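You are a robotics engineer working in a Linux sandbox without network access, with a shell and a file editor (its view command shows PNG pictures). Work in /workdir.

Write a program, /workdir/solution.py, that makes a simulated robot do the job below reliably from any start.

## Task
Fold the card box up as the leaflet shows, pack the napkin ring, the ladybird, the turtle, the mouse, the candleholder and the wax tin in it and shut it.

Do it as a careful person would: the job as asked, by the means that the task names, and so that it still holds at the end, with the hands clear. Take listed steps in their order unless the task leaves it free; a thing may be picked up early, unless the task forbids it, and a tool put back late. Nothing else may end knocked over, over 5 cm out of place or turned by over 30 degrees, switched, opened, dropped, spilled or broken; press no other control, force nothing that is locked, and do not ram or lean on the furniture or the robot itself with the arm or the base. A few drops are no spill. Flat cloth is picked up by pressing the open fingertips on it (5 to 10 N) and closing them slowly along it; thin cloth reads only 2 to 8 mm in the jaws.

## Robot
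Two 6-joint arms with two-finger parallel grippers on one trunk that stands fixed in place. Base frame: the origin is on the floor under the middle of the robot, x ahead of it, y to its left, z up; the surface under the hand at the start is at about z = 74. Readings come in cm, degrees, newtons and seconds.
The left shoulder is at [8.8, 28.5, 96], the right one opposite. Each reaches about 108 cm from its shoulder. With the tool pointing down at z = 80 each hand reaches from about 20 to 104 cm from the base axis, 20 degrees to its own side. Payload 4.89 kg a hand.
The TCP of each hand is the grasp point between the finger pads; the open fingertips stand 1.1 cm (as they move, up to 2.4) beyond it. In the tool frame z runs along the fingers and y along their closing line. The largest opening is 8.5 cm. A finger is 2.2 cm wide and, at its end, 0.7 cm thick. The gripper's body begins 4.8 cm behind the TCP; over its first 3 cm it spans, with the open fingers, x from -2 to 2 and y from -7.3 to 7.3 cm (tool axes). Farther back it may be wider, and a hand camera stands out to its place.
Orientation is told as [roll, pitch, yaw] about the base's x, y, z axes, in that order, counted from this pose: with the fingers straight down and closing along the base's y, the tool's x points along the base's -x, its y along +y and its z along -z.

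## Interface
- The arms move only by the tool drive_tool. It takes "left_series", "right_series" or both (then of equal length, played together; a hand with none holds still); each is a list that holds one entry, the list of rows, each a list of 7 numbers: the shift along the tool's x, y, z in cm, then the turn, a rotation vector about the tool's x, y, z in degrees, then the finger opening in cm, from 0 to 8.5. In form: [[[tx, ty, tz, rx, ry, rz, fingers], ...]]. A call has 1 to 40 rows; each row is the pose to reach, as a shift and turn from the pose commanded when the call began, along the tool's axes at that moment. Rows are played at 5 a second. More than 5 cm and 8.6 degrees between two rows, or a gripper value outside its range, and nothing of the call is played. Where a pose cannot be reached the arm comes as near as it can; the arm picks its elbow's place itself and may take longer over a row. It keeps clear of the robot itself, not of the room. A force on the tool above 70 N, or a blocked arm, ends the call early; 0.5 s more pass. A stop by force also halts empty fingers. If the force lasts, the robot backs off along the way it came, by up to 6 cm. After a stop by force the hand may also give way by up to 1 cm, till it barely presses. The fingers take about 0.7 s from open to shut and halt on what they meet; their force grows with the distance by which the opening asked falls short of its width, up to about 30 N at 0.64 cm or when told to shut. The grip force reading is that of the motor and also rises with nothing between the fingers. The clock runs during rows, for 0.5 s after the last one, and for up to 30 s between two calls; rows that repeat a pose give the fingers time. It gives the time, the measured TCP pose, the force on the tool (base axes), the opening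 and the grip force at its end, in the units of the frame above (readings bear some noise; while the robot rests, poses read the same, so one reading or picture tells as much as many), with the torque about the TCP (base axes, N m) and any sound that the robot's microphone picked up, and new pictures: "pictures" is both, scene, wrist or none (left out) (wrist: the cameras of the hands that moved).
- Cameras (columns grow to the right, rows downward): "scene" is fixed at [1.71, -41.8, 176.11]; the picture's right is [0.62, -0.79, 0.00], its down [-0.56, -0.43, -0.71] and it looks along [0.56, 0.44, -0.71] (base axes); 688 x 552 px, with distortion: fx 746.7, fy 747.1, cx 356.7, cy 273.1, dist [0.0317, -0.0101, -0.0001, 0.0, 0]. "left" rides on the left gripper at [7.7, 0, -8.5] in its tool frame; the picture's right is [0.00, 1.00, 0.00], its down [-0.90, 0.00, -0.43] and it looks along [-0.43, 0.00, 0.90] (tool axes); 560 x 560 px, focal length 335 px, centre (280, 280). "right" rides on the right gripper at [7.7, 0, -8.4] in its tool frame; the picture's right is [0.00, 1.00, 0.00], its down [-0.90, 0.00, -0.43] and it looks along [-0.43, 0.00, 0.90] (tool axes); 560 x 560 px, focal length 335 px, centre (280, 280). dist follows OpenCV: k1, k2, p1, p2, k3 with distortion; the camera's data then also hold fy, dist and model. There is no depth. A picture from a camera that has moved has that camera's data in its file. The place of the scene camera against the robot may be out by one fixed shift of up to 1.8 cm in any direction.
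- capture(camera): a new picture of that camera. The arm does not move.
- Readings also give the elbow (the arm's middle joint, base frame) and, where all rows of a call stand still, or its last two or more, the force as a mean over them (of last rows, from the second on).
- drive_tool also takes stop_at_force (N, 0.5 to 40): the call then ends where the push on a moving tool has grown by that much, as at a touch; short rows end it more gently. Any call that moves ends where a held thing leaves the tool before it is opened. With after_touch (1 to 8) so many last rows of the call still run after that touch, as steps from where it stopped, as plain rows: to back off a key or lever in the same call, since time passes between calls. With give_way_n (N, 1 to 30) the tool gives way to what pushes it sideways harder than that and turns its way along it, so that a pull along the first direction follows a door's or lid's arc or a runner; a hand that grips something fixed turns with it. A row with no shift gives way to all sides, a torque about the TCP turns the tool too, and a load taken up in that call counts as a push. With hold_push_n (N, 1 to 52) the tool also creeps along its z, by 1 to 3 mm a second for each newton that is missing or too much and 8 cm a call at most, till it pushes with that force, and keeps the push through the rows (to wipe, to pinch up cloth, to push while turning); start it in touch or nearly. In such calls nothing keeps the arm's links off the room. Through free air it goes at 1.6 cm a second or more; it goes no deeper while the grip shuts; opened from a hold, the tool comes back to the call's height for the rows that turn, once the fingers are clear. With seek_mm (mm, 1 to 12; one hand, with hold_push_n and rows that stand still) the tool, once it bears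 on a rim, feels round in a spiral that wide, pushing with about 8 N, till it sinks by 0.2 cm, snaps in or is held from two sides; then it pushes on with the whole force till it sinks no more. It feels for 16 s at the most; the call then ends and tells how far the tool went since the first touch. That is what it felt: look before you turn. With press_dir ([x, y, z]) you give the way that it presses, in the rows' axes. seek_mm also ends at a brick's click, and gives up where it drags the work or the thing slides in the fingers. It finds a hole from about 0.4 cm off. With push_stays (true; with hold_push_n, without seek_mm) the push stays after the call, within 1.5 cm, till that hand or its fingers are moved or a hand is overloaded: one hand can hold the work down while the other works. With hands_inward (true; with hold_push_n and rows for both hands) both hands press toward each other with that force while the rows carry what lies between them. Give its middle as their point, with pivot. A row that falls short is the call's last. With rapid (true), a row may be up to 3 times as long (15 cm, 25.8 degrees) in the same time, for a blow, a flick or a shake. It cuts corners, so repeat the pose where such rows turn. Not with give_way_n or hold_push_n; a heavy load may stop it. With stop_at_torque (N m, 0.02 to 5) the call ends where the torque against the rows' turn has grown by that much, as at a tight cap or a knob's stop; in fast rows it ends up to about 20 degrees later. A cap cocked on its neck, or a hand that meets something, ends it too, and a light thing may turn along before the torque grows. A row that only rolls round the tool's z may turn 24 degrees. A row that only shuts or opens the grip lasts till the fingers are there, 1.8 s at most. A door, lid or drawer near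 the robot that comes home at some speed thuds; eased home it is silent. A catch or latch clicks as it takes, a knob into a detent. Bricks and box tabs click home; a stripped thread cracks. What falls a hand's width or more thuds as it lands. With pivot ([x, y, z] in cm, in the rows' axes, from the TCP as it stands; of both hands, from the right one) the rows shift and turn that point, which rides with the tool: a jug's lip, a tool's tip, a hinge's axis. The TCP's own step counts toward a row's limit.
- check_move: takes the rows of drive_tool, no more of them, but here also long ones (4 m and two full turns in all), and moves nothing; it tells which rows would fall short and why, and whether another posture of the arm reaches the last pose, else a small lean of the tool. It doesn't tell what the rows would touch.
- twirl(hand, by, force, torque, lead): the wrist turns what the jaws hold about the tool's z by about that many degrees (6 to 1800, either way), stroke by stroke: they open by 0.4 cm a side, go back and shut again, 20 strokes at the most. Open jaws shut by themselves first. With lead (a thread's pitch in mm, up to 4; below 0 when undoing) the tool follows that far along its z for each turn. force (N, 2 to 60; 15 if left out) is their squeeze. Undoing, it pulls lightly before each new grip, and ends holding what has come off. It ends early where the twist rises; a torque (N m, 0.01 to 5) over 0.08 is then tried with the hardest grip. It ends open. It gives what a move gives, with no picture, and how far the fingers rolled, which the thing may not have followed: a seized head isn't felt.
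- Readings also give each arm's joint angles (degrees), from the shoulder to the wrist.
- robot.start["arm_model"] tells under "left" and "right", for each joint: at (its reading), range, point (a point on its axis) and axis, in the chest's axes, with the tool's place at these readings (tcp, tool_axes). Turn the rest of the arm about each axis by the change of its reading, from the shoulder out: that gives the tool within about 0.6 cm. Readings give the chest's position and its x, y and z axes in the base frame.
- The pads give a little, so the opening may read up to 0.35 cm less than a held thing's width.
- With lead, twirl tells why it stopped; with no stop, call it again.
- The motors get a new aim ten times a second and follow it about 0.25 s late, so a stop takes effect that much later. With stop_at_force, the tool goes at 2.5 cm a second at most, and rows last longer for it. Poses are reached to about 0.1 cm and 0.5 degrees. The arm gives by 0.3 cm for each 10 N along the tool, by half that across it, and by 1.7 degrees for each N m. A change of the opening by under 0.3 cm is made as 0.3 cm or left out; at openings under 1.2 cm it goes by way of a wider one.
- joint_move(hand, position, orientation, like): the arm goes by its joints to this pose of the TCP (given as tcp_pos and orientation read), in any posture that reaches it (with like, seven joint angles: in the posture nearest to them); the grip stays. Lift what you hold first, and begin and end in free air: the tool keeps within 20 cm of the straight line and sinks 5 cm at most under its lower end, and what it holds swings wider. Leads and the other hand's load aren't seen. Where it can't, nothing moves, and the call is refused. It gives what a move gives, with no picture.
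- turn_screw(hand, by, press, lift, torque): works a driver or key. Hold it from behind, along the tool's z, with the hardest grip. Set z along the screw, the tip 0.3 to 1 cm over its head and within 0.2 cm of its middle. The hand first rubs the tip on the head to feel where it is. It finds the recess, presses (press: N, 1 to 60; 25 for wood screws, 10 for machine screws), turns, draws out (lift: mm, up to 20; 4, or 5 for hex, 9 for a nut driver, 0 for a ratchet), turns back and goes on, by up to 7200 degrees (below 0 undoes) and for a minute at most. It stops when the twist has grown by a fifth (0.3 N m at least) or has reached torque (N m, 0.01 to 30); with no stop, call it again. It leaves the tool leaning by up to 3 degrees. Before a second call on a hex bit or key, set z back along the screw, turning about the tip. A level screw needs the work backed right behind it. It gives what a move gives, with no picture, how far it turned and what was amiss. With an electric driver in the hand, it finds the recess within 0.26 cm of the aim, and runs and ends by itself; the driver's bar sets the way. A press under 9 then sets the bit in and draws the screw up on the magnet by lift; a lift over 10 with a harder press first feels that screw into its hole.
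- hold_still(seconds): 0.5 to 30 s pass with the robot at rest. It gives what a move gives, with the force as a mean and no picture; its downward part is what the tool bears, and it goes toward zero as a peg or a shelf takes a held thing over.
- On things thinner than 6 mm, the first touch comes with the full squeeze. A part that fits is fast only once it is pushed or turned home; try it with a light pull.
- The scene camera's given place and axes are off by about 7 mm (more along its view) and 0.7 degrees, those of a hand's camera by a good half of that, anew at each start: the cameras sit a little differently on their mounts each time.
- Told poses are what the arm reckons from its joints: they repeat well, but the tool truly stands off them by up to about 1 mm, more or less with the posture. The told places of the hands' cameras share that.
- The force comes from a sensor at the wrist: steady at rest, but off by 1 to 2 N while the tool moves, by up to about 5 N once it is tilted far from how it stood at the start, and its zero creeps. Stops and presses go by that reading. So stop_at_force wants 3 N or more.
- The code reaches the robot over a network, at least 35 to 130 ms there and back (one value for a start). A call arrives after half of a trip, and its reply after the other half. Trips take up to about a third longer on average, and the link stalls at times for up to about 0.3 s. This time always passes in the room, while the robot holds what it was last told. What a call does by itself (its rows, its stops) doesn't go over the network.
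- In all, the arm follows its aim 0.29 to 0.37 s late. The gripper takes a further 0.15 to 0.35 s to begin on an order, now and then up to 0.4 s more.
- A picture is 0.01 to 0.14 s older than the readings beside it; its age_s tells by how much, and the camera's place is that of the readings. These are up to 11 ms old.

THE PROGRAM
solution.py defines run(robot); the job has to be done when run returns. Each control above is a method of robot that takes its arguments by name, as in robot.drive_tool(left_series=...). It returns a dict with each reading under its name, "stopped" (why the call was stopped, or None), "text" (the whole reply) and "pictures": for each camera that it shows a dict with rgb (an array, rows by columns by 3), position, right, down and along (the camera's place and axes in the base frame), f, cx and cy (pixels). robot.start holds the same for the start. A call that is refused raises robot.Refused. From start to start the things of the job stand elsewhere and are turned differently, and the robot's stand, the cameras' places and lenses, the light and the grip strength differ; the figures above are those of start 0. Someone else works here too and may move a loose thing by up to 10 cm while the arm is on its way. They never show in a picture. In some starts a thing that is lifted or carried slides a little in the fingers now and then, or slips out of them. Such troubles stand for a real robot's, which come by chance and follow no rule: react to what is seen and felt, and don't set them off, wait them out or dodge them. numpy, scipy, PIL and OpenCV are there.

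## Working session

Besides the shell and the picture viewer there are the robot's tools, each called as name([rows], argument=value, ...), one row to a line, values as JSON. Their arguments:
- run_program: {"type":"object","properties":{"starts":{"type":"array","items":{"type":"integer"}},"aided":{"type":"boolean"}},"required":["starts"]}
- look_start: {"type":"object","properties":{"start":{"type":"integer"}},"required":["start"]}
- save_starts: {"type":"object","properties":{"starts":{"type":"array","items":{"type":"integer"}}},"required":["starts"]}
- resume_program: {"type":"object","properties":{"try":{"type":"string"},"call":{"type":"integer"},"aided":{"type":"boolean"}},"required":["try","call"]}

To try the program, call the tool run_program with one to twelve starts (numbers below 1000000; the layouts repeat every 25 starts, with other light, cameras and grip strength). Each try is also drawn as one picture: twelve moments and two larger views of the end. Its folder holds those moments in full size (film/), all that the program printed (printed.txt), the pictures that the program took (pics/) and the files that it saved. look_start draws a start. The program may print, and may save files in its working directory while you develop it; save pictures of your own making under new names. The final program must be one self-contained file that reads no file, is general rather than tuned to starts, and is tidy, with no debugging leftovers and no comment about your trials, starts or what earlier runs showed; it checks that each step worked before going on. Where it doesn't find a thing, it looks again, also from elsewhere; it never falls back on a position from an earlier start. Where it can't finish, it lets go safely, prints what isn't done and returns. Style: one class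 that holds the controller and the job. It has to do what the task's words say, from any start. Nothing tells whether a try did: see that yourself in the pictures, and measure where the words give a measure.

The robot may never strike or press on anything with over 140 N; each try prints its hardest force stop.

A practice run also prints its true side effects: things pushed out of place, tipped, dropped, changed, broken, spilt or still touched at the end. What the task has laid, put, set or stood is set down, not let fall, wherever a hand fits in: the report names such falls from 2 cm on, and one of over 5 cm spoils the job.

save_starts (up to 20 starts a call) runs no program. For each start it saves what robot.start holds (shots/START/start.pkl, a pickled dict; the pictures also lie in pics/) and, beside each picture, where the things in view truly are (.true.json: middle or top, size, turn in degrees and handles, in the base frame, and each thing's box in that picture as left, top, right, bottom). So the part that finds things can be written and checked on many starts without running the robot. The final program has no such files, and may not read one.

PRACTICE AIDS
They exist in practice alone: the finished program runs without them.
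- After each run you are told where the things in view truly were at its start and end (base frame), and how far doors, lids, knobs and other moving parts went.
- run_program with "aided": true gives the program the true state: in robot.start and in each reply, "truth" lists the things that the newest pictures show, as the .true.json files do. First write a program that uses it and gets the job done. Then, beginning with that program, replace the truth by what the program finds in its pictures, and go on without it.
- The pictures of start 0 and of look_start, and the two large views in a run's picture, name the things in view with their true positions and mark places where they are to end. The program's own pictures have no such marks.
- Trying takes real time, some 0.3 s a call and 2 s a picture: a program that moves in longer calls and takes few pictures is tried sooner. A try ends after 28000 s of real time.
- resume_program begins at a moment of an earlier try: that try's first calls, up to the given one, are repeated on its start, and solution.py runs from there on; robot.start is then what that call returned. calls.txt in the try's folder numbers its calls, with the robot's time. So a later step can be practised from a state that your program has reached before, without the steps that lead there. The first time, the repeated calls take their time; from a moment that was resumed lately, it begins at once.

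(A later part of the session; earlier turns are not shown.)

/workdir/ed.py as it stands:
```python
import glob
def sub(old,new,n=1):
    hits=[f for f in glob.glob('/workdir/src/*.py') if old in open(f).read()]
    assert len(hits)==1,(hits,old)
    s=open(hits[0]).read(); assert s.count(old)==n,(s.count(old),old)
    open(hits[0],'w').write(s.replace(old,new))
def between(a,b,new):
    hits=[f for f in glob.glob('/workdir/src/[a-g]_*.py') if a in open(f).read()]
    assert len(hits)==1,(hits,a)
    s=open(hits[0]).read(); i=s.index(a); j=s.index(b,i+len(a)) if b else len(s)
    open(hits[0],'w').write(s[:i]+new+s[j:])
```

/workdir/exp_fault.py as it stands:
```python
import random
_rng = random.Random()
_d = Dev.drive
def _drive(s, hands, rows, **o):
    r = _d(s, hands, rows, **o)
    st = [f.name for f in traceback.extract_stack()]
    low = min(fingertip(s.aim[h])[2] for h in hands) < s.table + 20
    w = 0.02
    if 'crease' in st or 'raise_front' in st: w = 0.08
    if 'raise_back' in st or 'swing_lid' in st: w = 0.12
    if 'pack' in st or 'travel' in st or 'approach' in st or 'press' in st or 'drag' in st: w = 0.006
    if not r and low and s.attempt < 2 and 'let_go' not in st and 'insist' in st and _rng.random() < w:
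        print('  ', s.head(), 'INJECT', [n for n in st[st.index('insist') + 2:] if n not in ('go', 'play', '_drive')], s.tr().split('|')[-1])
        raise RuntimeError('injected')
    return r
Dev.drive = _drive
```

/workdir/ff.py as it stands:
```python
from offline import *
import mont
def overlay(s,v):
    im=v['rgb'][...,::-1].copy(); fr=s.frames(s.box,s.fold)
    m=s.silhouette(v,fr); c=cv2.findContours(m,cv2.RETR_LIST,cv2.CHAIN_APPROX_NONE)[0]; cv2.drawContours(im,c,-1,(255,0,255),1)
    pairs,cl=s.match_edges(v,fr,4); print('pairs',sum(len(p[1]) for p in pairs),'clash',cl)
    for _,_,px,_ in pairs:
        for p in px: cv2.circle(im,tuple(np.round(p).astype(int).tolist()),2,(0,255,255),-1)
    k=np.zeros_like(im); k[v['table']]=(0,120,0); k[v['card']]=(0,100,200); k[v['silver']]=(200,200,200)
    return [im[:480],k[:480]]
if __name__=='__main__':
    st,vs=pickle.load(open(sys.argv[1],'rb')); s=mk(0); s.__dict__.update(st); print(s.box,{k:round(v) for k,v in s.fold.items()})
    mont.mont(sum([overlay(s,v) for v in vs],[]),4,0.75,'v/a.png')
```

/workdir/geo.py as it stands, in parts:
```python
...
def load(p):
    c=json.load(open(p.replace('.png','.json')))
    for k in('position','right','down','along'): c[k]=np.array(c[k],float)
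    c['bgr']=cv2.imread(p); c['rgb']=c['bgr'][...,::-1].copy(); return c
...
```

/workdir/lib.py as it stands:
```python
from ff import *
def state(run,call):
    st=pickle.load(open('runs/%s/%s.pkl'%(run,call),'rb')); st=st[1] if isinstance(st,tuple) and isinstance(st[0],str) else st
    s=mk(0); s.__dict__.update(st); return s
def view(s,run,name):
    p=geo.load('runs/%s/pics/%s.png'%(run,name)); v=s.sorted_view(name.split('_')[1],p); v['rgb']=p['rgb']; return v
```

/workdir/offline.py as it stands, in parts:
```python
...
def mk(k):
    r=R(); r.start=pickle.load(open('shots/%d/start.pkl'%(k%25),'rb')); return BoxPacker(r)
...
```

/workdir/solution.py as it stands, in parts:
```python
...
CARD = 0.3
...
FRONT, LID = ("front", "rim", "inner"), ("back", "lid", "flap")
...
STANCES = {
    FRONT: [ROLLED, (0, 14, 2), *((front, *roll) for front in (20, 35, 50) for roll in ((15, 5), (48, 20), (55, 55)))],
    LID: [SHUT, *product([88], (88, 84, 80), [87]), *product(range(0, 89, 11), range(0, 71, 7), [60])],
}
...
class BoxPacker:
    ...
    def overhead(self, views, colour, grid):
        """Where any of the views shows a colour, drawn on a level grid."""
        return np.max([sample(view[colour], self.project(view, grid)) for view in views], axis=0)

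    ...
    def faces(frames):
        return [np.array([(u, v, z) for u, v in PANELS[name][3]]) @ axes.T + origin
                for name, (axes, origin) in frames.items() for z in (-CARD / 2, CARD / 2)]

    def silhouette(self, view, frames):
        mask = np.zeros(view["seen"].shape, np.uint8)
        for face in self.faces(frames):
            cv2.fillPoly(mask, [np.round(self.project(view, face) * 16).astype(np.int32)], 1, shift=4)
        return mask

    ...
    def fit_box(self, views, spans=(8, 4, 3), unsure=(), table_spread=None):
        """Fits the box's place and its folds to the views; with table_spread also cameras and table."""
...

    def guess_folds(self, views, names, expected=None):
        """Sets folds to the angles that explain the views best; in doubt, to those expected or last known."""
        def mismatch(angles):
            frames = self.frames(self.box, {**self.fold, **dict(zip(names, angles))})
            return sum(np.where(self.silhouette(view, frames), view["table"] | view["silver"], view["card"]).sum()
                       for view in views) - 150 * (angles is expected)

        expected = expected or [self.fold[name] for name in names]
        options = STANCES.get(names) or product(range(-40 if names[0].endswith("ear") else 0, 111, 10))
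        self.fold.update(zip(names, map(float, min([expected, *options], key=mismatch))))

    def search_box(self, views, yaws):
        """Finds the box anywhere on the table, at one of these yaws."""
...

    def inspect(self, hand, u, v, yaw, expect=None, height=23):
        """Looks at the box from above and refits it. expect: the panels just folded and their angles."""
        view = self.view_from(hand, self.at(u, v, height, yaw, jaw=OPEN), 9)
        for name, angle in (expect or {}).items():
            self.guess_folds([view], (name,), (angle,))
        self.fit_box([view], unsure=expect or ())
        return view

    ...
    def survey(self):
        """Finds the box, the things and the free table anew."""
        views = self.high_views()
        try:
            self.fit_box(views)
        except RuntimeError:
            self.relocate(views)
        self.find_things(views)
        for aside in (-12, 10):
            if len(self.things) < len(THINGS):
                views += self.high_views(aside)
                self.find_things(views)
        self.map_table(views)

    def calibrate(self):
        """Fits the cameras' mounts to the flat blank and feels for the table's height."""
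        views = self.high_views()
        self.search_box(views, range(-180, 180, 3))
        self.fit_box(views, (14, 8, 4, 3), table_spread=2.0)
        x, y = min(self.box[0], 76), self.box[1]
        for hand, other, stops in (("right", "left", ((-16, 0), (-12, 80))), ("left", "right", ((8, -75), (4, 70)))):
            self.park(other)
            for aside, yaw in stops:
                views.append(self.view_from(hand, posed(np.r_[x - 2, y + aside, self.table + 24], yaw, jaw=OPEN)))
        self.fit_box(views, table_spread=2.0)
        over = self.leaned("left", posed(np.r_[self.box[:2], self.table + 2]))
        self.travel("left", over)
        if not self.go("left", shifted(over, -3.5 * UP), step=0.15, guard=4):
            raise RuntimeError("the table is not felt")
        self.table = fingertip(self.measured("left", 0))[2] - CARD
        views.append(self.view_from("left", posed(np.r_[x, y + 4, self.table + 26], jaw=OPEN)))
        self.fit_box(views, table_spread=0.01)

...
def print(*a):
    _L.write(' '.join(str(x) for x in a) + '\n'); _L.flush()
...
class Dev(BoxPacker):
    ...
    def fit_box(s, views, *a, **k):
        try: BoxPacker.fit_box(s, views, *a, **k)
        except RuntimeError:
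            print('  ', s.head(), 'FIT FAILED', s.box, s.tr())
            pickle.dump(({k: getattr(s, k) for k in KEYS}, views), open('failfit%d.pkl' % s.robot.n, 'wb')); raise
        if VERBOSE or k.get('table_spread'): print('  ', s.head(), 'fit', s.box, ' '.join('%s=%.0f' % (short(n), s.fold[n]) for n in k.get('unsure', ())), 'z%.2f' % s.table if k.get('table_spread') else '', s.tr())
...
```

```bash
cd /workdir && python3 - <<'E'
from ed import *
between('    def guess_folds(', '    def inspect(', '''    def mismatch(self, views, box, fold):
        """The number of pixels that speak against a place and folds of the box."""
        frames = self.frames(box, fold)
        return sum(np.where(self.silhouette(view, frames), view["table"] | view["silver"], view["card"]).sum()
                   for view in views)

    def guess_folds(self, views, names, expected=None):
        """Sets folds to the angles that explain the views best; in doubt, to those expected or last known."""
        def cost(angles):
            return self.mismatch(views, self.box, {**self.fold, **dict(zip(names, angles))}) - 150 * (angles is expected)

        expected = expected or [self.fold[name] for name in names]
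        options = STANCES.get(names) or product(range(-40 if names[0].endswith("ear") else 0, 111, 10))
        self.fold.update(zip(names, map(float, min([expected, *options], key=cost))))

    def search_blank(self, views):
        """Finds the flat blank anywhere on the table."""
        step, half = 0.5, 72
        grid = self.grid(CARD, step)
        evidence = np.pad(self.overhead(views, "card", grid) - self.overhead(views, "table", grid), half)
        best = -np.inf
        for yaw in range(-180, 180, 3):
            shape = np.zeros((2 * half + 1,) * 2, np.float32)
            for face in self.faces(self.frames((0, 0, yaw), self.fold)):
                cv2.fillPoly(shape, [np.round(face[:, 1::-1] / step + half).astype(np.int32)], 1)
            scores = cv2.matchTemplate(evidence, 2 * shape - cv2.dilate(shape, np.ones((7, 7))), cv2.TM_CCORR)
            if scores.max() > best:
                best = scores.max()
                self.box = np.r_[grid[np.unravel_index(scores.argmax(), scores.shape)][:2], yaw]

    def relocate(self, views):
        """Finds the box after it has moved, or after the panels that were being folded have sprung back."""
        moves = np.array(list(product((0, -1, 1), repeat=3))) * (1, 1, 3)
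        for step in (4, 2, 1, 0.4):
            if self.loose:
                self.guess_folds(views, self.loose)
            for _ in range(5):
                move = min(step * moves, key=lambda move: self.mismatch(views, self.box + move, self.fold))
                self.box = self.box + move
                if not move.any():
                    break
        self.fit_box(views, (14, 8, 4, 3), unsure=self.loose)

''')
sub('''        self.search_box(views, range(-180, 180, 3))''','''        self.search_blank(views)''')
sub('''        try:
            self.fit_box(views)
        except RuntimeError:
            self.relocate(views)
''','''        self.relocate(views)
''')
E
./mk; awk 'length>120' solution.py
cat > t10.py <<'E'
from lib import *
import time,glob,pickle
rng=np.random.default_rng(0)
def trial(tag,st,vs,loose,truth,shifts):
  for sh in shifts:
    s=mk(0); s.__dict__.update(pickle.loads(pickle.dumps(st))); s.loose=loose; s.box=np.array(truth[:3])+sh; t0=time.time()
    ok='FAIL'
    for k in range(2):
        try: s.relocate(vs); ok='ok%d'%k; break
        except RuntimeError as e: pass
    print(tag,sh,ok,np.round(s.box-truth[:3],1),[round(s.fold[n]) for n in loose],truth[3:],'%.0fs'%(time.time()-t0))
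S=[(0,0,0),(7,-7,0),(-4,9,15)]
for f,loose,truth in (('090_start1/failfit555',LID,[69.3,9.7,0,48,38]),('090_start18/failfit502',LID,[73.8,9.6,0,22,2]),('081_start86017/failfit228',FRONT,[74.6,17.4,1,51,57,35]),('089_start6/failfit584',LID,[69,9.4,0,48,39])):
    st,vs=pickle.load(open('runs/%s.pkl'%f,'rb'))
    if loose==LID: st['fold'].update(back=22.,lid=0.,flap=58.) if '18' not in f else st['fold'].update(back=0.,lid=0.,flap=58.)
    trial(f,st,vs,loose,truth,S)
f=sorted(glob.glob('runs/089_start6/failfit*.pkl'),key=lambda x:int(x.split('failfit')[1][:-4]))[0]
st,vs=pickle.load(open(f,'rb')); s=mk(0); s.__dict__.update(st); s.loose=(); s.relocate(vs); print(f,s.box)
trial('flat',st,vs,(),list(s.box),[(8,6,0),(-7,7,25),(0,-10,-25),(0,10,0)])
E
grep -n "^from\|^import\|def mk" lib.py offline.py | head; python3 t10.py
```

```text
1442 solution.py
            return self.mismatch(views, self.box, {**self.fold, **dict(zip(names, angles))}) - 150 * (angles is expected)
lib.py:1:from ff import *
offline.py:1:import glob,geo,col,pickle,time,sys
offline.py:5:def mk(k):
090_start1/failfit555 (0, 0, 0) ok0 [ 0.1 -0.1  0.4] [44, 44, 59] [48, 38] 3s
090_start1/failfit555 (7, -7, 0) FAIL [ 0.  -4.6 -2.4] [11, 63, 60] [48, 38] 6s
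090_start1/failfit555 (-4, 9, 15) ok0 [ 0.1 -0.1  0.4] [44, 44, 59] [48, 38] 3s
090_start18/failfit502 (0, 0, 0) ok0 [ 0.  -0.1 -0.2] [22, 3, 55] [22, 2] 3s
090_start18/failfit502 (7, -7, 0) ok0 [ 0.  -0.1 -0.2] [21, 4, 55] [22, 2] 3s
090_start18/failfit502 (-4, 9, 15) ok0 [ 0.  -0.1 -0.2] [22, 3, 55] [22, 2] 4s
081_start86017/failfit228 (0, 0, 0) ok0 [ 0.1 -0.1  0.3] [48, 63, 29] [51, 57, 35] 1s
081_start86017/failfit228 (7, -7, 0) ok0 [ 0.1 -0.1  0.3] [48, 63, 29] [51, 57, 35] 1s
081_start86017/failfit228 (-4, 9, 15) FAIL [0.  4.6 1.2] [20, 15, 5] [51, 57, 35] 3s
089_start6/failfit584 (0, 0, 0) ok0 [ 0.1  0.  -0.3] [47, 41, 58] [48, 39] 3s
089_start6/failfit584 (7, -7, 0) FAIL [ 0.  -5.  -1.8] [11, 63, 60] [48, 39] 6s
089_start6/failfit584 (-4, 9, 15) ok0 [ 0.1  0.  -0.3] [47, 41, 58] [48, 39] 3s
runs/089_start6/failfit59.pkl [ 73.25   9.26 -20.55]
flat (8, 6, 0) ok0 [-0.  0.  0.] [] [] 1s
flat (-7, 7, 25) ok0 [-0.  0.  0.] [] [] 1s
flat (0, -10, -25) ok0 [-0.  0.  0.] [] [] 1s
flat (0, 10, 0) ok0 [-0.  0.  0.] [] [] 1s
```

```bash
cd /workdir && python3 - <<'E'
from ed import *
sub('''            return self.mismatch(views, self.box, {**self.fold, **dict(zip(names, angles))}) - 150 * (angles is expected)
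''','''            fold = {**self.fold, **dict(zip(names, angles))}
            return self.mismatch(views, self.box, fold) - 150 * (angles is expected)
''')
sub('''        self.fit_box(views, (14, 8, 4, 3), unsure=self.loose)
''','''        self.fit_box(views, (14, 8, 4, 3) if self.loose else (8, 4, 3), unsure=self.loose)
''')
sub('''        """Finds the box after it has moved, or after the panels that were being folded have sprung back."""''','''        """Finds the box anew: it may have moved, and panels that were being folded may have sprung back."""''')
E
sed -i "s/if 'raise_back' in st or 'swing_lid' in st: w = 0.12/if 'swing_lid' in st: w = 0.12\n    if 'raise_back' in st: w = 0.25/" exp_fault.py
TRIES=9 EXP=exp_fault.py ./mk dev 0 ""
```

```text
1551 solution.py
```

run_program(starts=[1,18,21,22,23,24,0,5], aided=true)

```text
start 1: the program ran to its end; ended at 1247 s after 578 calls; force stops 0; side effects: none; picture: runs/091_start1/film.png
truly, at the start (base frame, cm): card box middle [79.7, 4.7, 74.1], turned -25.0 degrees; napkin ring middle [79.5, -23.4, 75.0], turned 107.0 degrees; card box inside top [79.8, 4.9, 74.3], turned -25.0 degrees; ladybird middle [65.8, -19.0, 74.9], turned 178.0 degrees; turtle middle [88.8, -23.0, 74.9], turned 168.0 degrees; mouse middle [61.5, -25.9, 75.0], turned 140.0 degrees; candleholder middle [82.1, -33.8, 75.0], turned -10.0 degrees; wax tin middle [72.1, -34.3, 74.9], turned 76.0 degrees; card box left side middle [69.2, 9.6, 74.1], turned to 0.0 degrees (shut 90.0, open 0.0); card box left back ear middle [73.9, 19.6, 74.1], turned to 0.0 degrees (shut 90.0, open 0.0); tray middle [74.0, -44.5, 75.2], turned -90.0 degrees; card box left front ear middle [64.5, -0.6, 74.1], turned to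 -0.0 degrees (shut 90.0, open 0.0); card box left lid wing middle [79.4, 29.1, 74.1], turned to 0.0 degrees (shut 90.0, open 0.0); card box back wall middle [84.4, 14.8, 74.1], turned to -0.0 degrees (shut 90.0, open 0.0); card box front wall middle [75.1, -5.3, 74.1], turned to -0.0 degrees (shut 90.0, open 0.0); card box lid middle [88.8, 24.3, 74.1], turned to 0.0 degrees (shut 90.0, open 0.0)
truly, at the end (base frame, cm): tray middle [74.0, -44.5, 75.2], turned -90.0 degrees; card box wall top middle [69.4, 1.8, 79.0], turned to 84.8 degrees (shut 90.0, open 0.0); card box back wall middle [69.3, 18.9, 76.6], turned to 87.4 degrees (shut 90.0, open 0.0); card box front wall middle [69.4, 1.5, 76.6], turned to 89.4 degrees (shut 90.0, open 0.0)
truly, parts that move: card box left side turns from 90 (shut) to 0 (open) degrees: 0 at the start, -0.2 to 159.4 on the way, 89.9 at the end; card box left back ear turns from 90 (shut) to 0 (open) degrees: 0 at the start, -73.7 to 156.7 on the way, 89.4 at the end; card box left front ear turns from 90 (shut) to 0 (open) degrees: -0 at the start, -73.8 to 153.3 on the way, 89.6 at the end; card box left lid wing turns from 90 (shut) to 0 (open) degrees: 0 at the start, 0 to 159.8 on the way, 92.2 at the end; card box back wall turns from 90 (shut) to 0 (open) degrees: -0 at the start, -0.2 to 90.6 on the way, 87.4 at the end; card box front wall turns from 90 (shut) to 0 (open) degrees: -0 at the start, -0.1 to 90.5 on the way, 89.4 at the end; card box lid turns from 90 (shut) to 0 (open) degrees: 0 at the start, -0.3 to 93 on the way, 93 at the end; card box right front ear turns from 90 (shut) to 0 (open) degrees: -0 at the start, -65.3 to 158.6 on the way, 89.6 at the end

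start 18: the program ran to its end; ended at 1403 s after 621 calls; force stops 0; side effects: none; picture: runs/091_start18/film.png
truly, at the start (base frame, cm): card box middle [78.0, 4.9, 74.1], turned -18.0 degrees; napkin ring middle [69.8, -18.2, 75.0], turned 31.0 degrees; card box inside top [78.0, 5.1, 74.3], turned -18.0 degrees; ladybird middle [71.9, -29.7, 74.9], turned 35.0 degrees; turtle middle [96.4, -3.9, 74.9], turned 64.0 degrees; mouse middle [94.5, -14.1, 75.0], turned -95.0 degrees; candleholder middle [79.4, -23.4, 75.0], turned 140.0 degrees; wax tin middle [87.4, -28.1, 74.9], turned 126.0 degrees; tray middle [79.0, -39.5, 75.2], turned -90.0 degrees; card box left side middle [67.0, 8.4, 74.1], turned to 0.0 degrees (shut 90.0, open 0.0); card box left back ear middle [70.3, 18.9, 74.1], turned to 0.0 degrees (shut 90.0, open 0.0); card box left front ear middle [63.6, -2.3, 74.1], turned to -0.0 degrees (shut 90.0, open 0.0); card box inner wall middle [73.0, -10.8, 74.1], turned to 0.0 degrees (shut 90.0, open 0.0); card box wall top middle [73.8, -8.2, 74.1], turned to -0.0 degrees (shut 90.0, open 0.0); card box left lid wing middle [74.6, 29.0, 74.1], turned to 0.0 degrees (shut 90.0, open 0.0); card box front wall middle [74.6, -5.6, 74.1], turned to -0.0 degrees (shut 90.0, open 0.0)
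truly, at the end (base frame, cm): tray middle [79.0, -39.5, 75.2], turned -90.0 degrees; card box wall top middle [73.9, 0.9, 79.0], turned to 82.8 degrees (shut 90.0, open 0.0)
truly, parts that move: card box left side turns from 90 (shut) to 0 (open) degrees: 0 at the start, 0 to 158.9 on the way, 89.8 at the end; card box left back ear turns from 90 (shut) to 0 (open) degrees: 0 at the start, -72 to 163.2 on the way, 89.5 at the end; card box left front ear turns from 90 (shut) to 0 (open) degrees: -0 at the start, -72 to 156 on the way, 89.6 at the end; card box inner wall turns from 90 (shut) to 0 (open) degrees: 0 at the start, 0 to 108.8 on the way, 96.3 at the end; card box wall top turns from 90 (shut) to 0 (open) degrees: -0 at the start, -0.1 to 98.5 on the way, 82.8 at the end; card box left lid wing turns from 90 (shut) to 0 (open) degrees: 0 at the start, 0 to 158.2 on the way, 91.9 at the end; card box front wall turns from 90 (shut) to 0 (open) degrees: -0 at the start, -0.1 to 90.5 on the way, 89.4 at the end; card box lid turns from 90 (shut) to 0 (open) degrees: 0 at the start, -0.3 to 92.7 on the way, 92.7 at the end

start 21: the program ran to its end; ended at 1392 s after 631 calls; force stops 0; side effects: none; picture: runs/091_start21/film.png
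truly, at the start (base frame, cm): card box middle [79.5, 23.3, 74.1], turned -7.0 degrees; napkin ring middle [85.6, -1.4, 75.0], turned -88.0 degrees; card box inside top [79.5, 23.4, 74.3], turned -7.0 degrees; ladybird middle [69.7, -1.5, 74.9], turned -30.0 degrees; turtle middle [60.5, -25.0, 74.9], turned 105.0 degrees; mouse middle [81.3, -11.9, 75.0], turned 111.0 degrees; candleholder middle [88.1, -24.8, 75.0], turned 57.0 degrees; wax tin middle [68.0, -10.5, 74.9], turned -123.0 degrees; tray middle [74.0, -34.5, 75.2], turned -90.0 degrees; card box left side middle [68.0, 24.7, 74.1], turned to 0.0 degrees (shut 90.0, open 0.0); card box left front ear middle [66.6, 13.5, 74.1], turned to -0.0 degrees (shut 90.0, open 0.0); card box left back ear middle [69.4, 35.6, 74.1], turned to 0.0 degrees (shut 90.0, open 0.0); card box front wall middle [78.1, 12.3, 74.1], turned to -0.0 degrees (shut 90.0, open 0.0); card box inner wall middle [77.4, 6.9, 74.1], turned to 0.0 degrees (shut 90.0, open 0.0); card box wall top middle [77.8, 9.6, 74.1], turned to -0.0 degrees (shut 90.0, open 0.0)
truly, at the end (base frame, cm): tray middle [74.0, -34.5, 75.2], turned -90.0 degrees; card box back wall middle [69.1, 22.3, 76.6], turned to 87.4 degrees (shut 90.0, open 0.0)
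truly, parts that move: card box left side turns from 90 (shut) to 0 (open) degrees: 0 at the start, 0 to 159.3 on the way, 89.8 at the end; card box left front ear turns from 90 (shut) to 0 (open) degrees: -0 at the start, -73.4 to 158.2 on the way, 89.6 at the end; card box left back ear turns from 90 (shut) to 0 (open) degrees: 0 at the start, -73.4 to 163.7 on the way, 89.4 at the end; card box front wall turns from 90 (shut) to 0 (open) degrees: -0 at the start, -0.1 to 90.5 on the way, 89.4 at the end; card box inner wall turns from 90 (shut) to 0 (open) degrees: 0 at the start, 0 to 110.1 on the way, 96.8 at the end; card box wall top turns from 90 (shut) to 0 (open) degrees: -0 at the start, -0.1 to 98.4 on the way, 82.3 at the end; card box back wall turns from 90 (shut) to 0 (open) degrees: -0 at the start, -0.2 to 90.6 on the way, 87.4 at the end; card box right side turns from 90 (shut) to 0 (open) degrees: 0 at the start, 0 to 155.4 on the way, 89.9 at the end

start 22: the program ran to its end; ended at 1469 s after 665 calls; force stops 0; side effects: none; picture: runs/091_start22/film.png
truly, at the start (base frame, cm): card box middle [83.1, 11.3, 74.1], turned 4.0 degrees; napkin ring middle [64.6, -3.1, 75.0], turned -136.0 degrees; card box inside top [83.1, 11.5, 74.3], turned 4.0 degrees; ladybird middle [89.0, -23.8, 74.9], turned 144.0 degrees; turtle middle [68.5, -23.0, 74.9], turned 179.0 degrees; mouse middle [78.2, -19.6, 75.0], turned 147.0 degrees; candleholder middle [78.7, -11.9, 75.0], turned -4.0 degrees; wax tin middle [66.7, -16.9, 74.9], turned -97.0 degrees; tray middle [74.0, -34.5, 75.2], turned -90.0 degrees; card box left side middle [71.6, 10.5, 74.1], turned to 0.0 degrees (shut 90.0, open 0.0); card box left back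 ear middle [70.8, 21.5, 74.1], turned to 0.0 degrees (shut 90.0, open 0.0); card box left front ear middle [72.4, -0.7, 74.1], turned to -0.0 degrees (shut 90.0, open 0.0); card box left lid wing middle [71.0, 32.4, 74.1], turned to 0.0 degrees (shut 90.0, open 0.0); card box back wall middle [82.3, 22.3, 74.1], turned to -0.0 degrees (shut 90.0, open 0.0)
truly, at the end (base frame, cm): card box middle [69.1, 12.6, 74.1], turned 0.0 degrees; tray middle [74.0, -34.5, 75.2], turned -90.0 degrees; card box back wall middle [69.1, 21.4, 76.6], turned to 87.3 degrees (shut 90.0, open 0.0)
truly, parts that move: card box left side turns from 90 (shut) to 0 (open) degrees: 0 at the start, -0.1 to 159.6 on the way, 89.9 at the end; card box left back ear turns from 90 (shut) to 0 (open) degrees: 0 at the start, -74.3 to 167.1 on the way, 89.4 at the end; card box left front ear turns from 90 (shut) to 0 (open) degrees: -0 at the start, -74.4 to 155.8 on the way, 89.6 at the end; card box left lid wing turns from 90 (shut) to 0 (open) degrees: 0 at the start, 0 to 158.2 on the way, 91 at the end; card box back wall turns from 90 (shut) to 0 (open) degrees: -0 at the start, -0.4 to 90.7 on the way, 87.3 at the end; card box lid turns from 90 (shut) to 0 (open) degrees: 0 at the start, -0.6 to 92.7 on the way, 92.7 at the end; card box inner wall turns from 90 (shut) to 0 (open) degrees: 0 at the start, 0 to 108.6 on the way, 95 at the end; card box right back ear turns from 90 (shut) to 0 (open) degrees: 0 at the start, -67.5 to 165.2 on the way, 89.4 at the end

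start 23: the program ran to its end; ended at 1295 s after 615 calls; force stops 0; side effects: none; picture: runs/091_start23/film.png
truly, at the start (base frame, cm): card box middle [80.8, 12.1, 74.1], turned -2.0 degrees; napkin ring middle [79.5, -14.7, 75.0], turned 170.0 degrees; card box inside top [80.8, 12.3, 74.3], turned -2.0 degrees; ladybird middle [64.5, -21.3, 74.9], turned -174.0 degrees; turtle middle [96.9, -27.5, 74.9], turned -61.0 degrees; mouse middle [66.9, -9.9, 75.0], turned 34.0 degrees; candleholder middle [84.7, -30.0, 75.0], turned -27.0 degrees; wax tin middle [78.3, -21.8, 74.9], turned 16.0 degrees; tray middle [74.0, -39.5, 75.2], turned -90.0 degrees; card box left side middle [69.3, 12.6, 74.1], turned to 0.0 degrees (shut 90.0, open 0.0); card box left back ear middle [69.8, 23.6, 74.1], turned to 0.0 degrees (shut 90.0, open 0.0); card box left front ear middle [68.8, 1.4, 74.1], turned to -0.0 degrees (shut 90.0, open 0.0); card box left lid wing middle [71.2, 34.5, 74.1], turned to 0.0 degrees (shut 90.0, open 0.0); card box back wall middle [81.3, 23.2, 74.1], turned to -0.0 degrees (shut 90.0, open 0.0); card box lid middle [81.7, 33.7, 74.1], turned to 0.0 degrees (shut 90.0, open 0.0); card box front wall middle [80.4, 1.1, 74.1], turned to -0.0 degrees (shut 90.0, open 0.0)
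truly, at the end (base frame, cm): card box inside top [69.1, 9.5, 74.3], turned 0.0 degrees; tray middle [74.0, -39.5, 75.2], turned -90.0 degrees; card box wall top middle [69.1, 1.0, 79.0], turned to 82.7 degrees (shut 90.0, open 0.0); card box front wall middle [69.1, 0.7, 76.6], turned to 89.4 degrees (shut 90.0, open 0.0); card box inner wall middle [69.1, 1.4, 76.7], turned to 96.3 degrees (shut 90.0, open 0.0); card box lid flap middle [69.1, 1.8, 76.8], turned to 86.5 degrees (shut 90.0, open 0.0); card box back wall middle [69.2, 18.1, 76.6], turned to 87.4 degrees (shut 90.0, open 0.0)
truly, parts that move: card box left side turns from 90 (shut) to 0 (open) degrees: 0 at the start, 0 to 158.7 on the way, 89.8 at the end; card box left back ear turns from 90 (shut) to 0 (open) degrees: 0 at the start, -71.5 to 161.4 on the way, 89.4 at the end; card box left front ear turns from 90 (shut) to 0 (open) degrees: -0 at the start, -71.5 to 155.3 on the way, 89.6 at the end; card box left lid wing turns from 90 (shut) to 0 (open) degrees: 0 at the start, 0 to 159.8 on the way, 92.5 at the end; card box back wall turns from 90 (shut) to 0 (open) degrees: -0 at the start, -0.2 to 90.6 on the way, 87.4 at the end; card box lid turns from 90 (shut) to 0 (open) degrees: 0 at the start, -0.3 to 93.1 on the way, 93.1 at the end; card box front wall turns from 90 (shut) to 0 (open) degrees: -0 at the start, -0.1 to 90.5 on the way, 89.4 at the end; card box right back ear turns from 90 (shut) to 0 (open) degrees: 0 at the start, -68.7 to 164.5 on the way, 89.4 at the end

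start 24: the program ran to its end; ended at 1453 s after 682 calls; force stops 0; side effects: none; picture: runs/091_start24/film.png
truly, at the start (base frame, cm): card box middle [80.1, 13.8, 74.1], turned 8.0 degrees; napkin ring middle [103.4, -27.0, 75.0], turned 62.0 degrees; card box inside top [80.1, 13.9, 74.3], turned 8.0 degrees; ladybird middle [93.7, -13.6, 74.9], turned 6.0 degrees; turtle middle [86.2, -25.2, 74.9], turned -88.0 degrees; mouse middle [82.8, -16.2, 75.0], turned -162.0 degrees; candleholder middle [71.5, -14.3, 75.0], turned 167.0 degrees; wax tin middle [73.0, -26.2, 74.9], turned -142.0 degrees; card box left back ear middle [67.1, 23.1, 74.1], turned to 0.0 degrees (shut 90.0, open 0.0); card box left side middle [68.6, 12.1, 74.1], turned to 0.0 degrees (shut 90.0, open 0.0); card box back wall middle [78.5, 24.7, 74.1], turned to -0.0 degrees (shut 90.0, open 0.0); card box left lid wing middle [66.6, 34.0, 74.1], turned to 0.0 degrees (shut 90.0, open 0.0); tray middle [79.0, -39.5, 75.2], turned -90.0 degrees; card box lid middle [77.1, 35.2, 74.1], turned to 0.0 degrees (shut 90.0, open 0.0); card box left front ear middle [70.2, 1.0, 74.1], turned to -0.0 degrees (shut 90.0, open 0.0); card box right back ear middle [90.0, 26.3, 74.1], turned to 0.0 degrees (shut 90.0, open 0.0)
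truly, at the end (base frame, cm): tray middle [79.0, -39.5, 75.2], turned -90.0 degrees; card box wall top middle [73.4, 0.9, 79.0], turned to 84.0 degrees (shut 90.0, open 0.0)
truly, parts that move: card box left back ear turns from 90 (shut) to 0 (open) degrees: 0 at the start, -71.9 to 161.4 on the way, 89.4 at the end; card box left side turns from 90 (shut) to 0 (open) degrees: 0 at the start, 0 to 158.8 on the way, 89.8 at the end; card box back wall turns from 90 (shut) to 0 (open) degrees: -0 at the start, -0.2 to 90.6 on the way, 87.4 at the end; card box left lid wing turns from 90 (shut) to 0 (open) degrees: 0 at the start, -0.4 to 157.9 on the way, 91.1 at the end; card box lid turns from 90 (shut) to 0 (open) degrees: 0 at the start, -1 to 92.7 on the way, 92.7 at the end; card box left front ear turns from 90 (shut) to 0 (open) degrees: -0 at the start, -71.9 to 154.8 on the way, 89.6 at the end; card box right back ear turns from 90 (shut) to 0 (open) degrees: 0 at the start, -63.6 to 160.5 on the way, 89.4 at the end; card box right side turns from 90 (shut) to 0 (open) degrees: 0 at the start, 0 to 156.4 on the way, 89.6 at the end

start 0: the program ran to its end; ended at 1376 s after 642 calls; force stops 0; side effects: none; picture: runs/091_start0/film.png
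truly, at the start (base frame, cm): card box middle [83.7, 30.4, 74.1], turned 18.0 degrees; napkin ring middle [65.7, 8.3, 75.0], turned 157.0 degrees; card box inside top [83.7, 30.6, 74.3], turned 18.0 degrees; ladybird middle [99.0, -4.1, 74.9], turned 5.0 degrees; turtle middle [71.8, -3.1, 74.9], turned 63.0 degrees; mouse middle [88.8, -19.3, 75.0], turned -171.0 degrees; candleholder middle [63.7, -16.0, 75.0], turned -150.0 degrees; wax tin middle [64.2, -3.3, 74.9], turned 175.0 degrees; card box left back ear middle [69.3, 37.3, 74.1], turned to 0.0 degrees (shut 90.0, open 0.0); card box left lid wing middle [66.8, 48.0, 74.1], turned to 0.0 degrees (shut 90.0, open 0.0); card box left side middle [72.7, 26.8, 74.1], turned to 0.0 degrees (shut 90.0, open 0.0); card box back wall middle [80.3, 40.9, 74.1], turned to -0.0 degrees (shut 90.0, open 0.0); tray middle [74.0, -24.5, 75.2], turned -90.0 degrees; card box lid middle [77.0, 50.9, 74.1], turned to 0.0 degrees (shut 90.0, open 0.0); card box lid flap middle [73.8, 60.5, 74.1], turned to 0.0 degrees (shut 90.0, open 0.0); card box left front ear middle [76.2, 16.1, 74.1], turned to -0.0 degrees (shut 90.0, open 0.0)
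truly, at the end (base frame, cm): tray middle [74.0, -24.5, 75.2], turned -90.0 degrees; card box back wall middle [69.0, 21.4, 76.6], turned to 87.4 degrees (shut 90.0, open 0.0)
truly, parts that move: card box left back ear turns from 90 (shut) to 0 (open) degrees: 0 at the start, -73 to 164.8 on the way, 89.5 at the end; card box left lid wing turns from 90 (shut) to 0 (open) degrees: 0 at the start, 0 to 157.1 on the way, 91 at the end; card box left side turns from 90 (shut) to 0 (open) degrees: 0 at the start, 0 to 159.2 on the way, 90.3 at the end; card box back wall turns from 90 (shut) to 0 (open) degrees: -0 at the start, -0.2 to 90.6 on the way, 87.4 at the end; card box lid turns from 90 (shut) to 0 (open) degrees: 0 at the start, -0.2 to 92.7 on the way, 92.7 at the end; card box lid flap turns from 90 (shut) to 0 (open) degrees: 0 at the start, 0 to 104 on the way, 86.9 at the end; card box left front ear turns from 90 (shut) to 0 (open) degrees: -0 at the start, -73.1 to 155.4 on the way, 89.6 at the end; card box front wall turns from 90 (shut) to 0 (open) degrees: -0 at the start, -0.1 to 90.6 on the way, 89.4 at the end

start 5: the program ran to its end; ended at 1365 s after 633 calls; force stops 0; side effects: none; picture: runs/091_start5/film.png
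truly, at the start (base frame, cm): card box middle [80.0, 23.5, 74.1], turned -12.0 degrees; napkin ring middle [93.0, -9.9, 75.0], turned 135.0 degrees; card box inside top [80.0, 23.7, 74.3], turned -12.0 degrees; ladybird middle [89.5, -1.9, 74.9], turned 158.0 degrees; turtle middle [96.9, 0.9, 74.9], turned -90.0 degrees; mouse middle [65.2, -7.9, 75.0], turned 25.0 degrees; candleholder middle [75.8, -8.8, 75.0], turned -146.0 degrees; wax tin middle [84.1, -13.9, 74.9], turned -166.0 degrees; card box left side middle [68.7, 25.9, 74.1], turned to 0.0 degrees (shut 90.0, open 0.0); card box left back ear middle [71.0, 36.7, 74.1], turned to 0.0 degrees (shut 90.0, open 0.0); tray middle [74.0, -24.5, 75.2], turned -90.0 degrees; card box left front ear middle [66.4, 14.9, 74.1], turned to -0.0 degrees (shut 90.0, open 0.0); card box left lid wing middle [74.2, 47.2, 74.1], turned to 0.0 degrees (shut 90.0, open 0.0); card box back wall middle [82.3, 34.4, 74.1], turned to -0.0 degrees (shut 90.0, open 0.0); card box front wall middle [77.7, 12.7, 74.1], turned to -0.0 degrees (shut 90.0, open 0.0); card box lid middle [84.5, 44.7, 74.1], turned to 0.0 degrees (shut 90.0, open 0.0)
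truly, at the end (base frame, cm): tray middle [74.0, -24.5, 75.2], turned -90.0 degrees; card box wall top middle [69.3, 1.5, 79.0], turned to 83.5 degrees (shut 90.0, open 0.0); card box front wall middle [69.3, 1.1, 76.6], turned to 89.4 degrees (shut 90.0, open 0.0); card box back wall middle [69.3, 18.6, 76.6], turned to 87.4 degrees (shut 90.0, open 0.0); card box inner wall middle [69.3, 1.8, 76.7], turned to 95.6 degrees (shut 90.0, open 0.0)
truly, parts that move: card box left side turns from 90 (shut) to 0 (open) degrees: 0 at the start, -0.1 to 159.2 on the way, 90.3 at the end; card box left back ear turns from 90 (shut) to 0 (open) degrees: 0 at the start, -73.2 to 165.1 on the way, 89.4 at the end; card box left front ear turns from 90 (shut) to 0 (open) degrees: -0 at the start, -73.2 to 157.7 on the way, 89.6 at the end; card box left lid wing turns from 90 (shut) to 0 (open) degrees: 0 at the start, 0 to 161.1 on the way, 93.2 at the end; card box back wall turns from 90 (shut) to 0 (open) degrees: -0 at the start, -0.2 to 90.6 on the way, 87.4 at the end; card box front wall turns from 90 (shut) to 0 (open) degrees: -0 at the start, -0.1 to 90.6 on the way, 89.4 at the end; card box lid turns from 90 (shut) to 0 (open) degrees: 0 at the start, -0.3 to 92.6 on the way, 92.6 at the end; card box right side turns from 90 (shut) to 0 (open) degrees: 0 at the start, 0 to 157.8 on the way, 90.2 at the end
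```

```bash
cd /workdir && for d in runs/091_*; do echo "== $d $(grep -c INJECT $d/log.txt)"; grep "INJECT\|Trying\|FORCE\|Not done\|Traceback\|packed and\|FAILED" $d/log.txt | grep -v injected | sed 's/ *#[0-9]* t[0-9]* //' | tr -d "'" | cut -c1-90 | uniq | grep -v "INJECT .fold_\|INJECT .take\|INJECT .pack"; done
```

```text
== runs/091_start0 6
INJECT [raise_back, grip]  FW=90 IW=97 LFE=90 LLW=91 LF=58 RFE=90 WT=82
INJECT [raise_back]  lid=4
Trying to pack the mouse: the mouse is not properly in the fingers.
The box is packed and shut.
== runs/091_start1 5
INJECT [raise_back]  FW=90 IW=94 lid=3 LF=60 RFE=90 RLW=90 WT=85
INJECT [shut_lid, view_from]  LLW=92 lid=93 LF=87
The box is packed and shut.
== runs/091_start18 6
INJECT [raise_back]  FW=90 IW=97 LFE=90 LLW=92 lid=3 LF=58 RFE=90 WT=82
INJECT [shut_lid, swing_lid]  BW=91 lid=53
INJECT [shut_lid, swing_lid]  lid=54 RLW=91
The box is packed and shut.
== runs/091_start21 7
Trying to stand the flap up: the flap stands at only 4 degrees.
The box is packed and shut.
== runs/091_start22 8
INJECT [raise_back, grip]  FW=90 IW=96 LFE=90 LLW=92 LF=59 RFE=90 WT=83
INJECT [shut_lid, swing_lid]  BW=91 IW=95 lid=13 WT=84
The box is packed and shut.
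== runs/091_start23 6
INJECT [raise_back, hold_front_wall, hold, approach]  IW=97 RFE=90 RS=90 WT=82
INJECT [raise_back, grip]  LF=56
INJECT [shut_lid, swing_lid]  BW=91 lid=53 LF=54
INJECT [shut_lid, swing_lid]  lid=93 LF=87
The box is packed and shut.
== runs/091_start24 9
INJECT [shut_lid, swing_lid]  LF=61
INJECT [shut_lid, swing_lid]  BW=91 lid=68
The box is packed and shut.
== runs/091_start5 6
The box is packed and shut.
```

```bash
cd /workdir && ./mk && wc -l solution.py && awk 'length>120' solution.py | head && python3 -m pyflakes solution.py 2>&1 | head; python3 -c "import ast;ast.parse(open('solution.py').read())"; cat mk; ls
```

```text
1443 solution.py
1443 solution.py
python3.13: No module named pyflakes
#!/bin/bash
# ./mk            final program
# ./mk dev VERBOSE STOP [rundir call]
cd /workdir; cat src/[a-g]_*.py > solution.py
if [ "$1" = dev ]; then
  R=None; [ -n "$4" ] && R="('$4', $5)"
  printf "\nVERBOSE = ${2:-0}\nSTOP = \"${3}\"\nRESUME = $R\nTRIES = ${TRIES:-6}\n" >> solution.py; cat src/dev.py >> solution.py
fi
[ -n "$EXP" ] && cat $EXP >> solution.py
python3 -m py_compile solution.py && wc -l solution.py
L
S
__pycache__
base.py
base_proven.py
chk.py
col.py
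crops.py
e1.py
ed.py
exp1.py
exp_a.py
exp_drop.py
exp_fault.py
exp_fine.py
exp_fine2.py
exp_lid.py
ff.py
final_061.py
final_067.py
final_069.py
fitc.py
geo.py
items.py
kin.py
lib.py
mk
mont.py
off2.py
off3.py
offline.py
pics
reach.py
res.pkl
runs
shots
solution.py
src
src_055
src_061
src_069
src_081
start0
stats.py
t1.py
t10.py
t2.py
t3.py
t4.py
t5.py
t6.py
t7.py
t8.py
t9.py
v
vis.py
xstate.py
```

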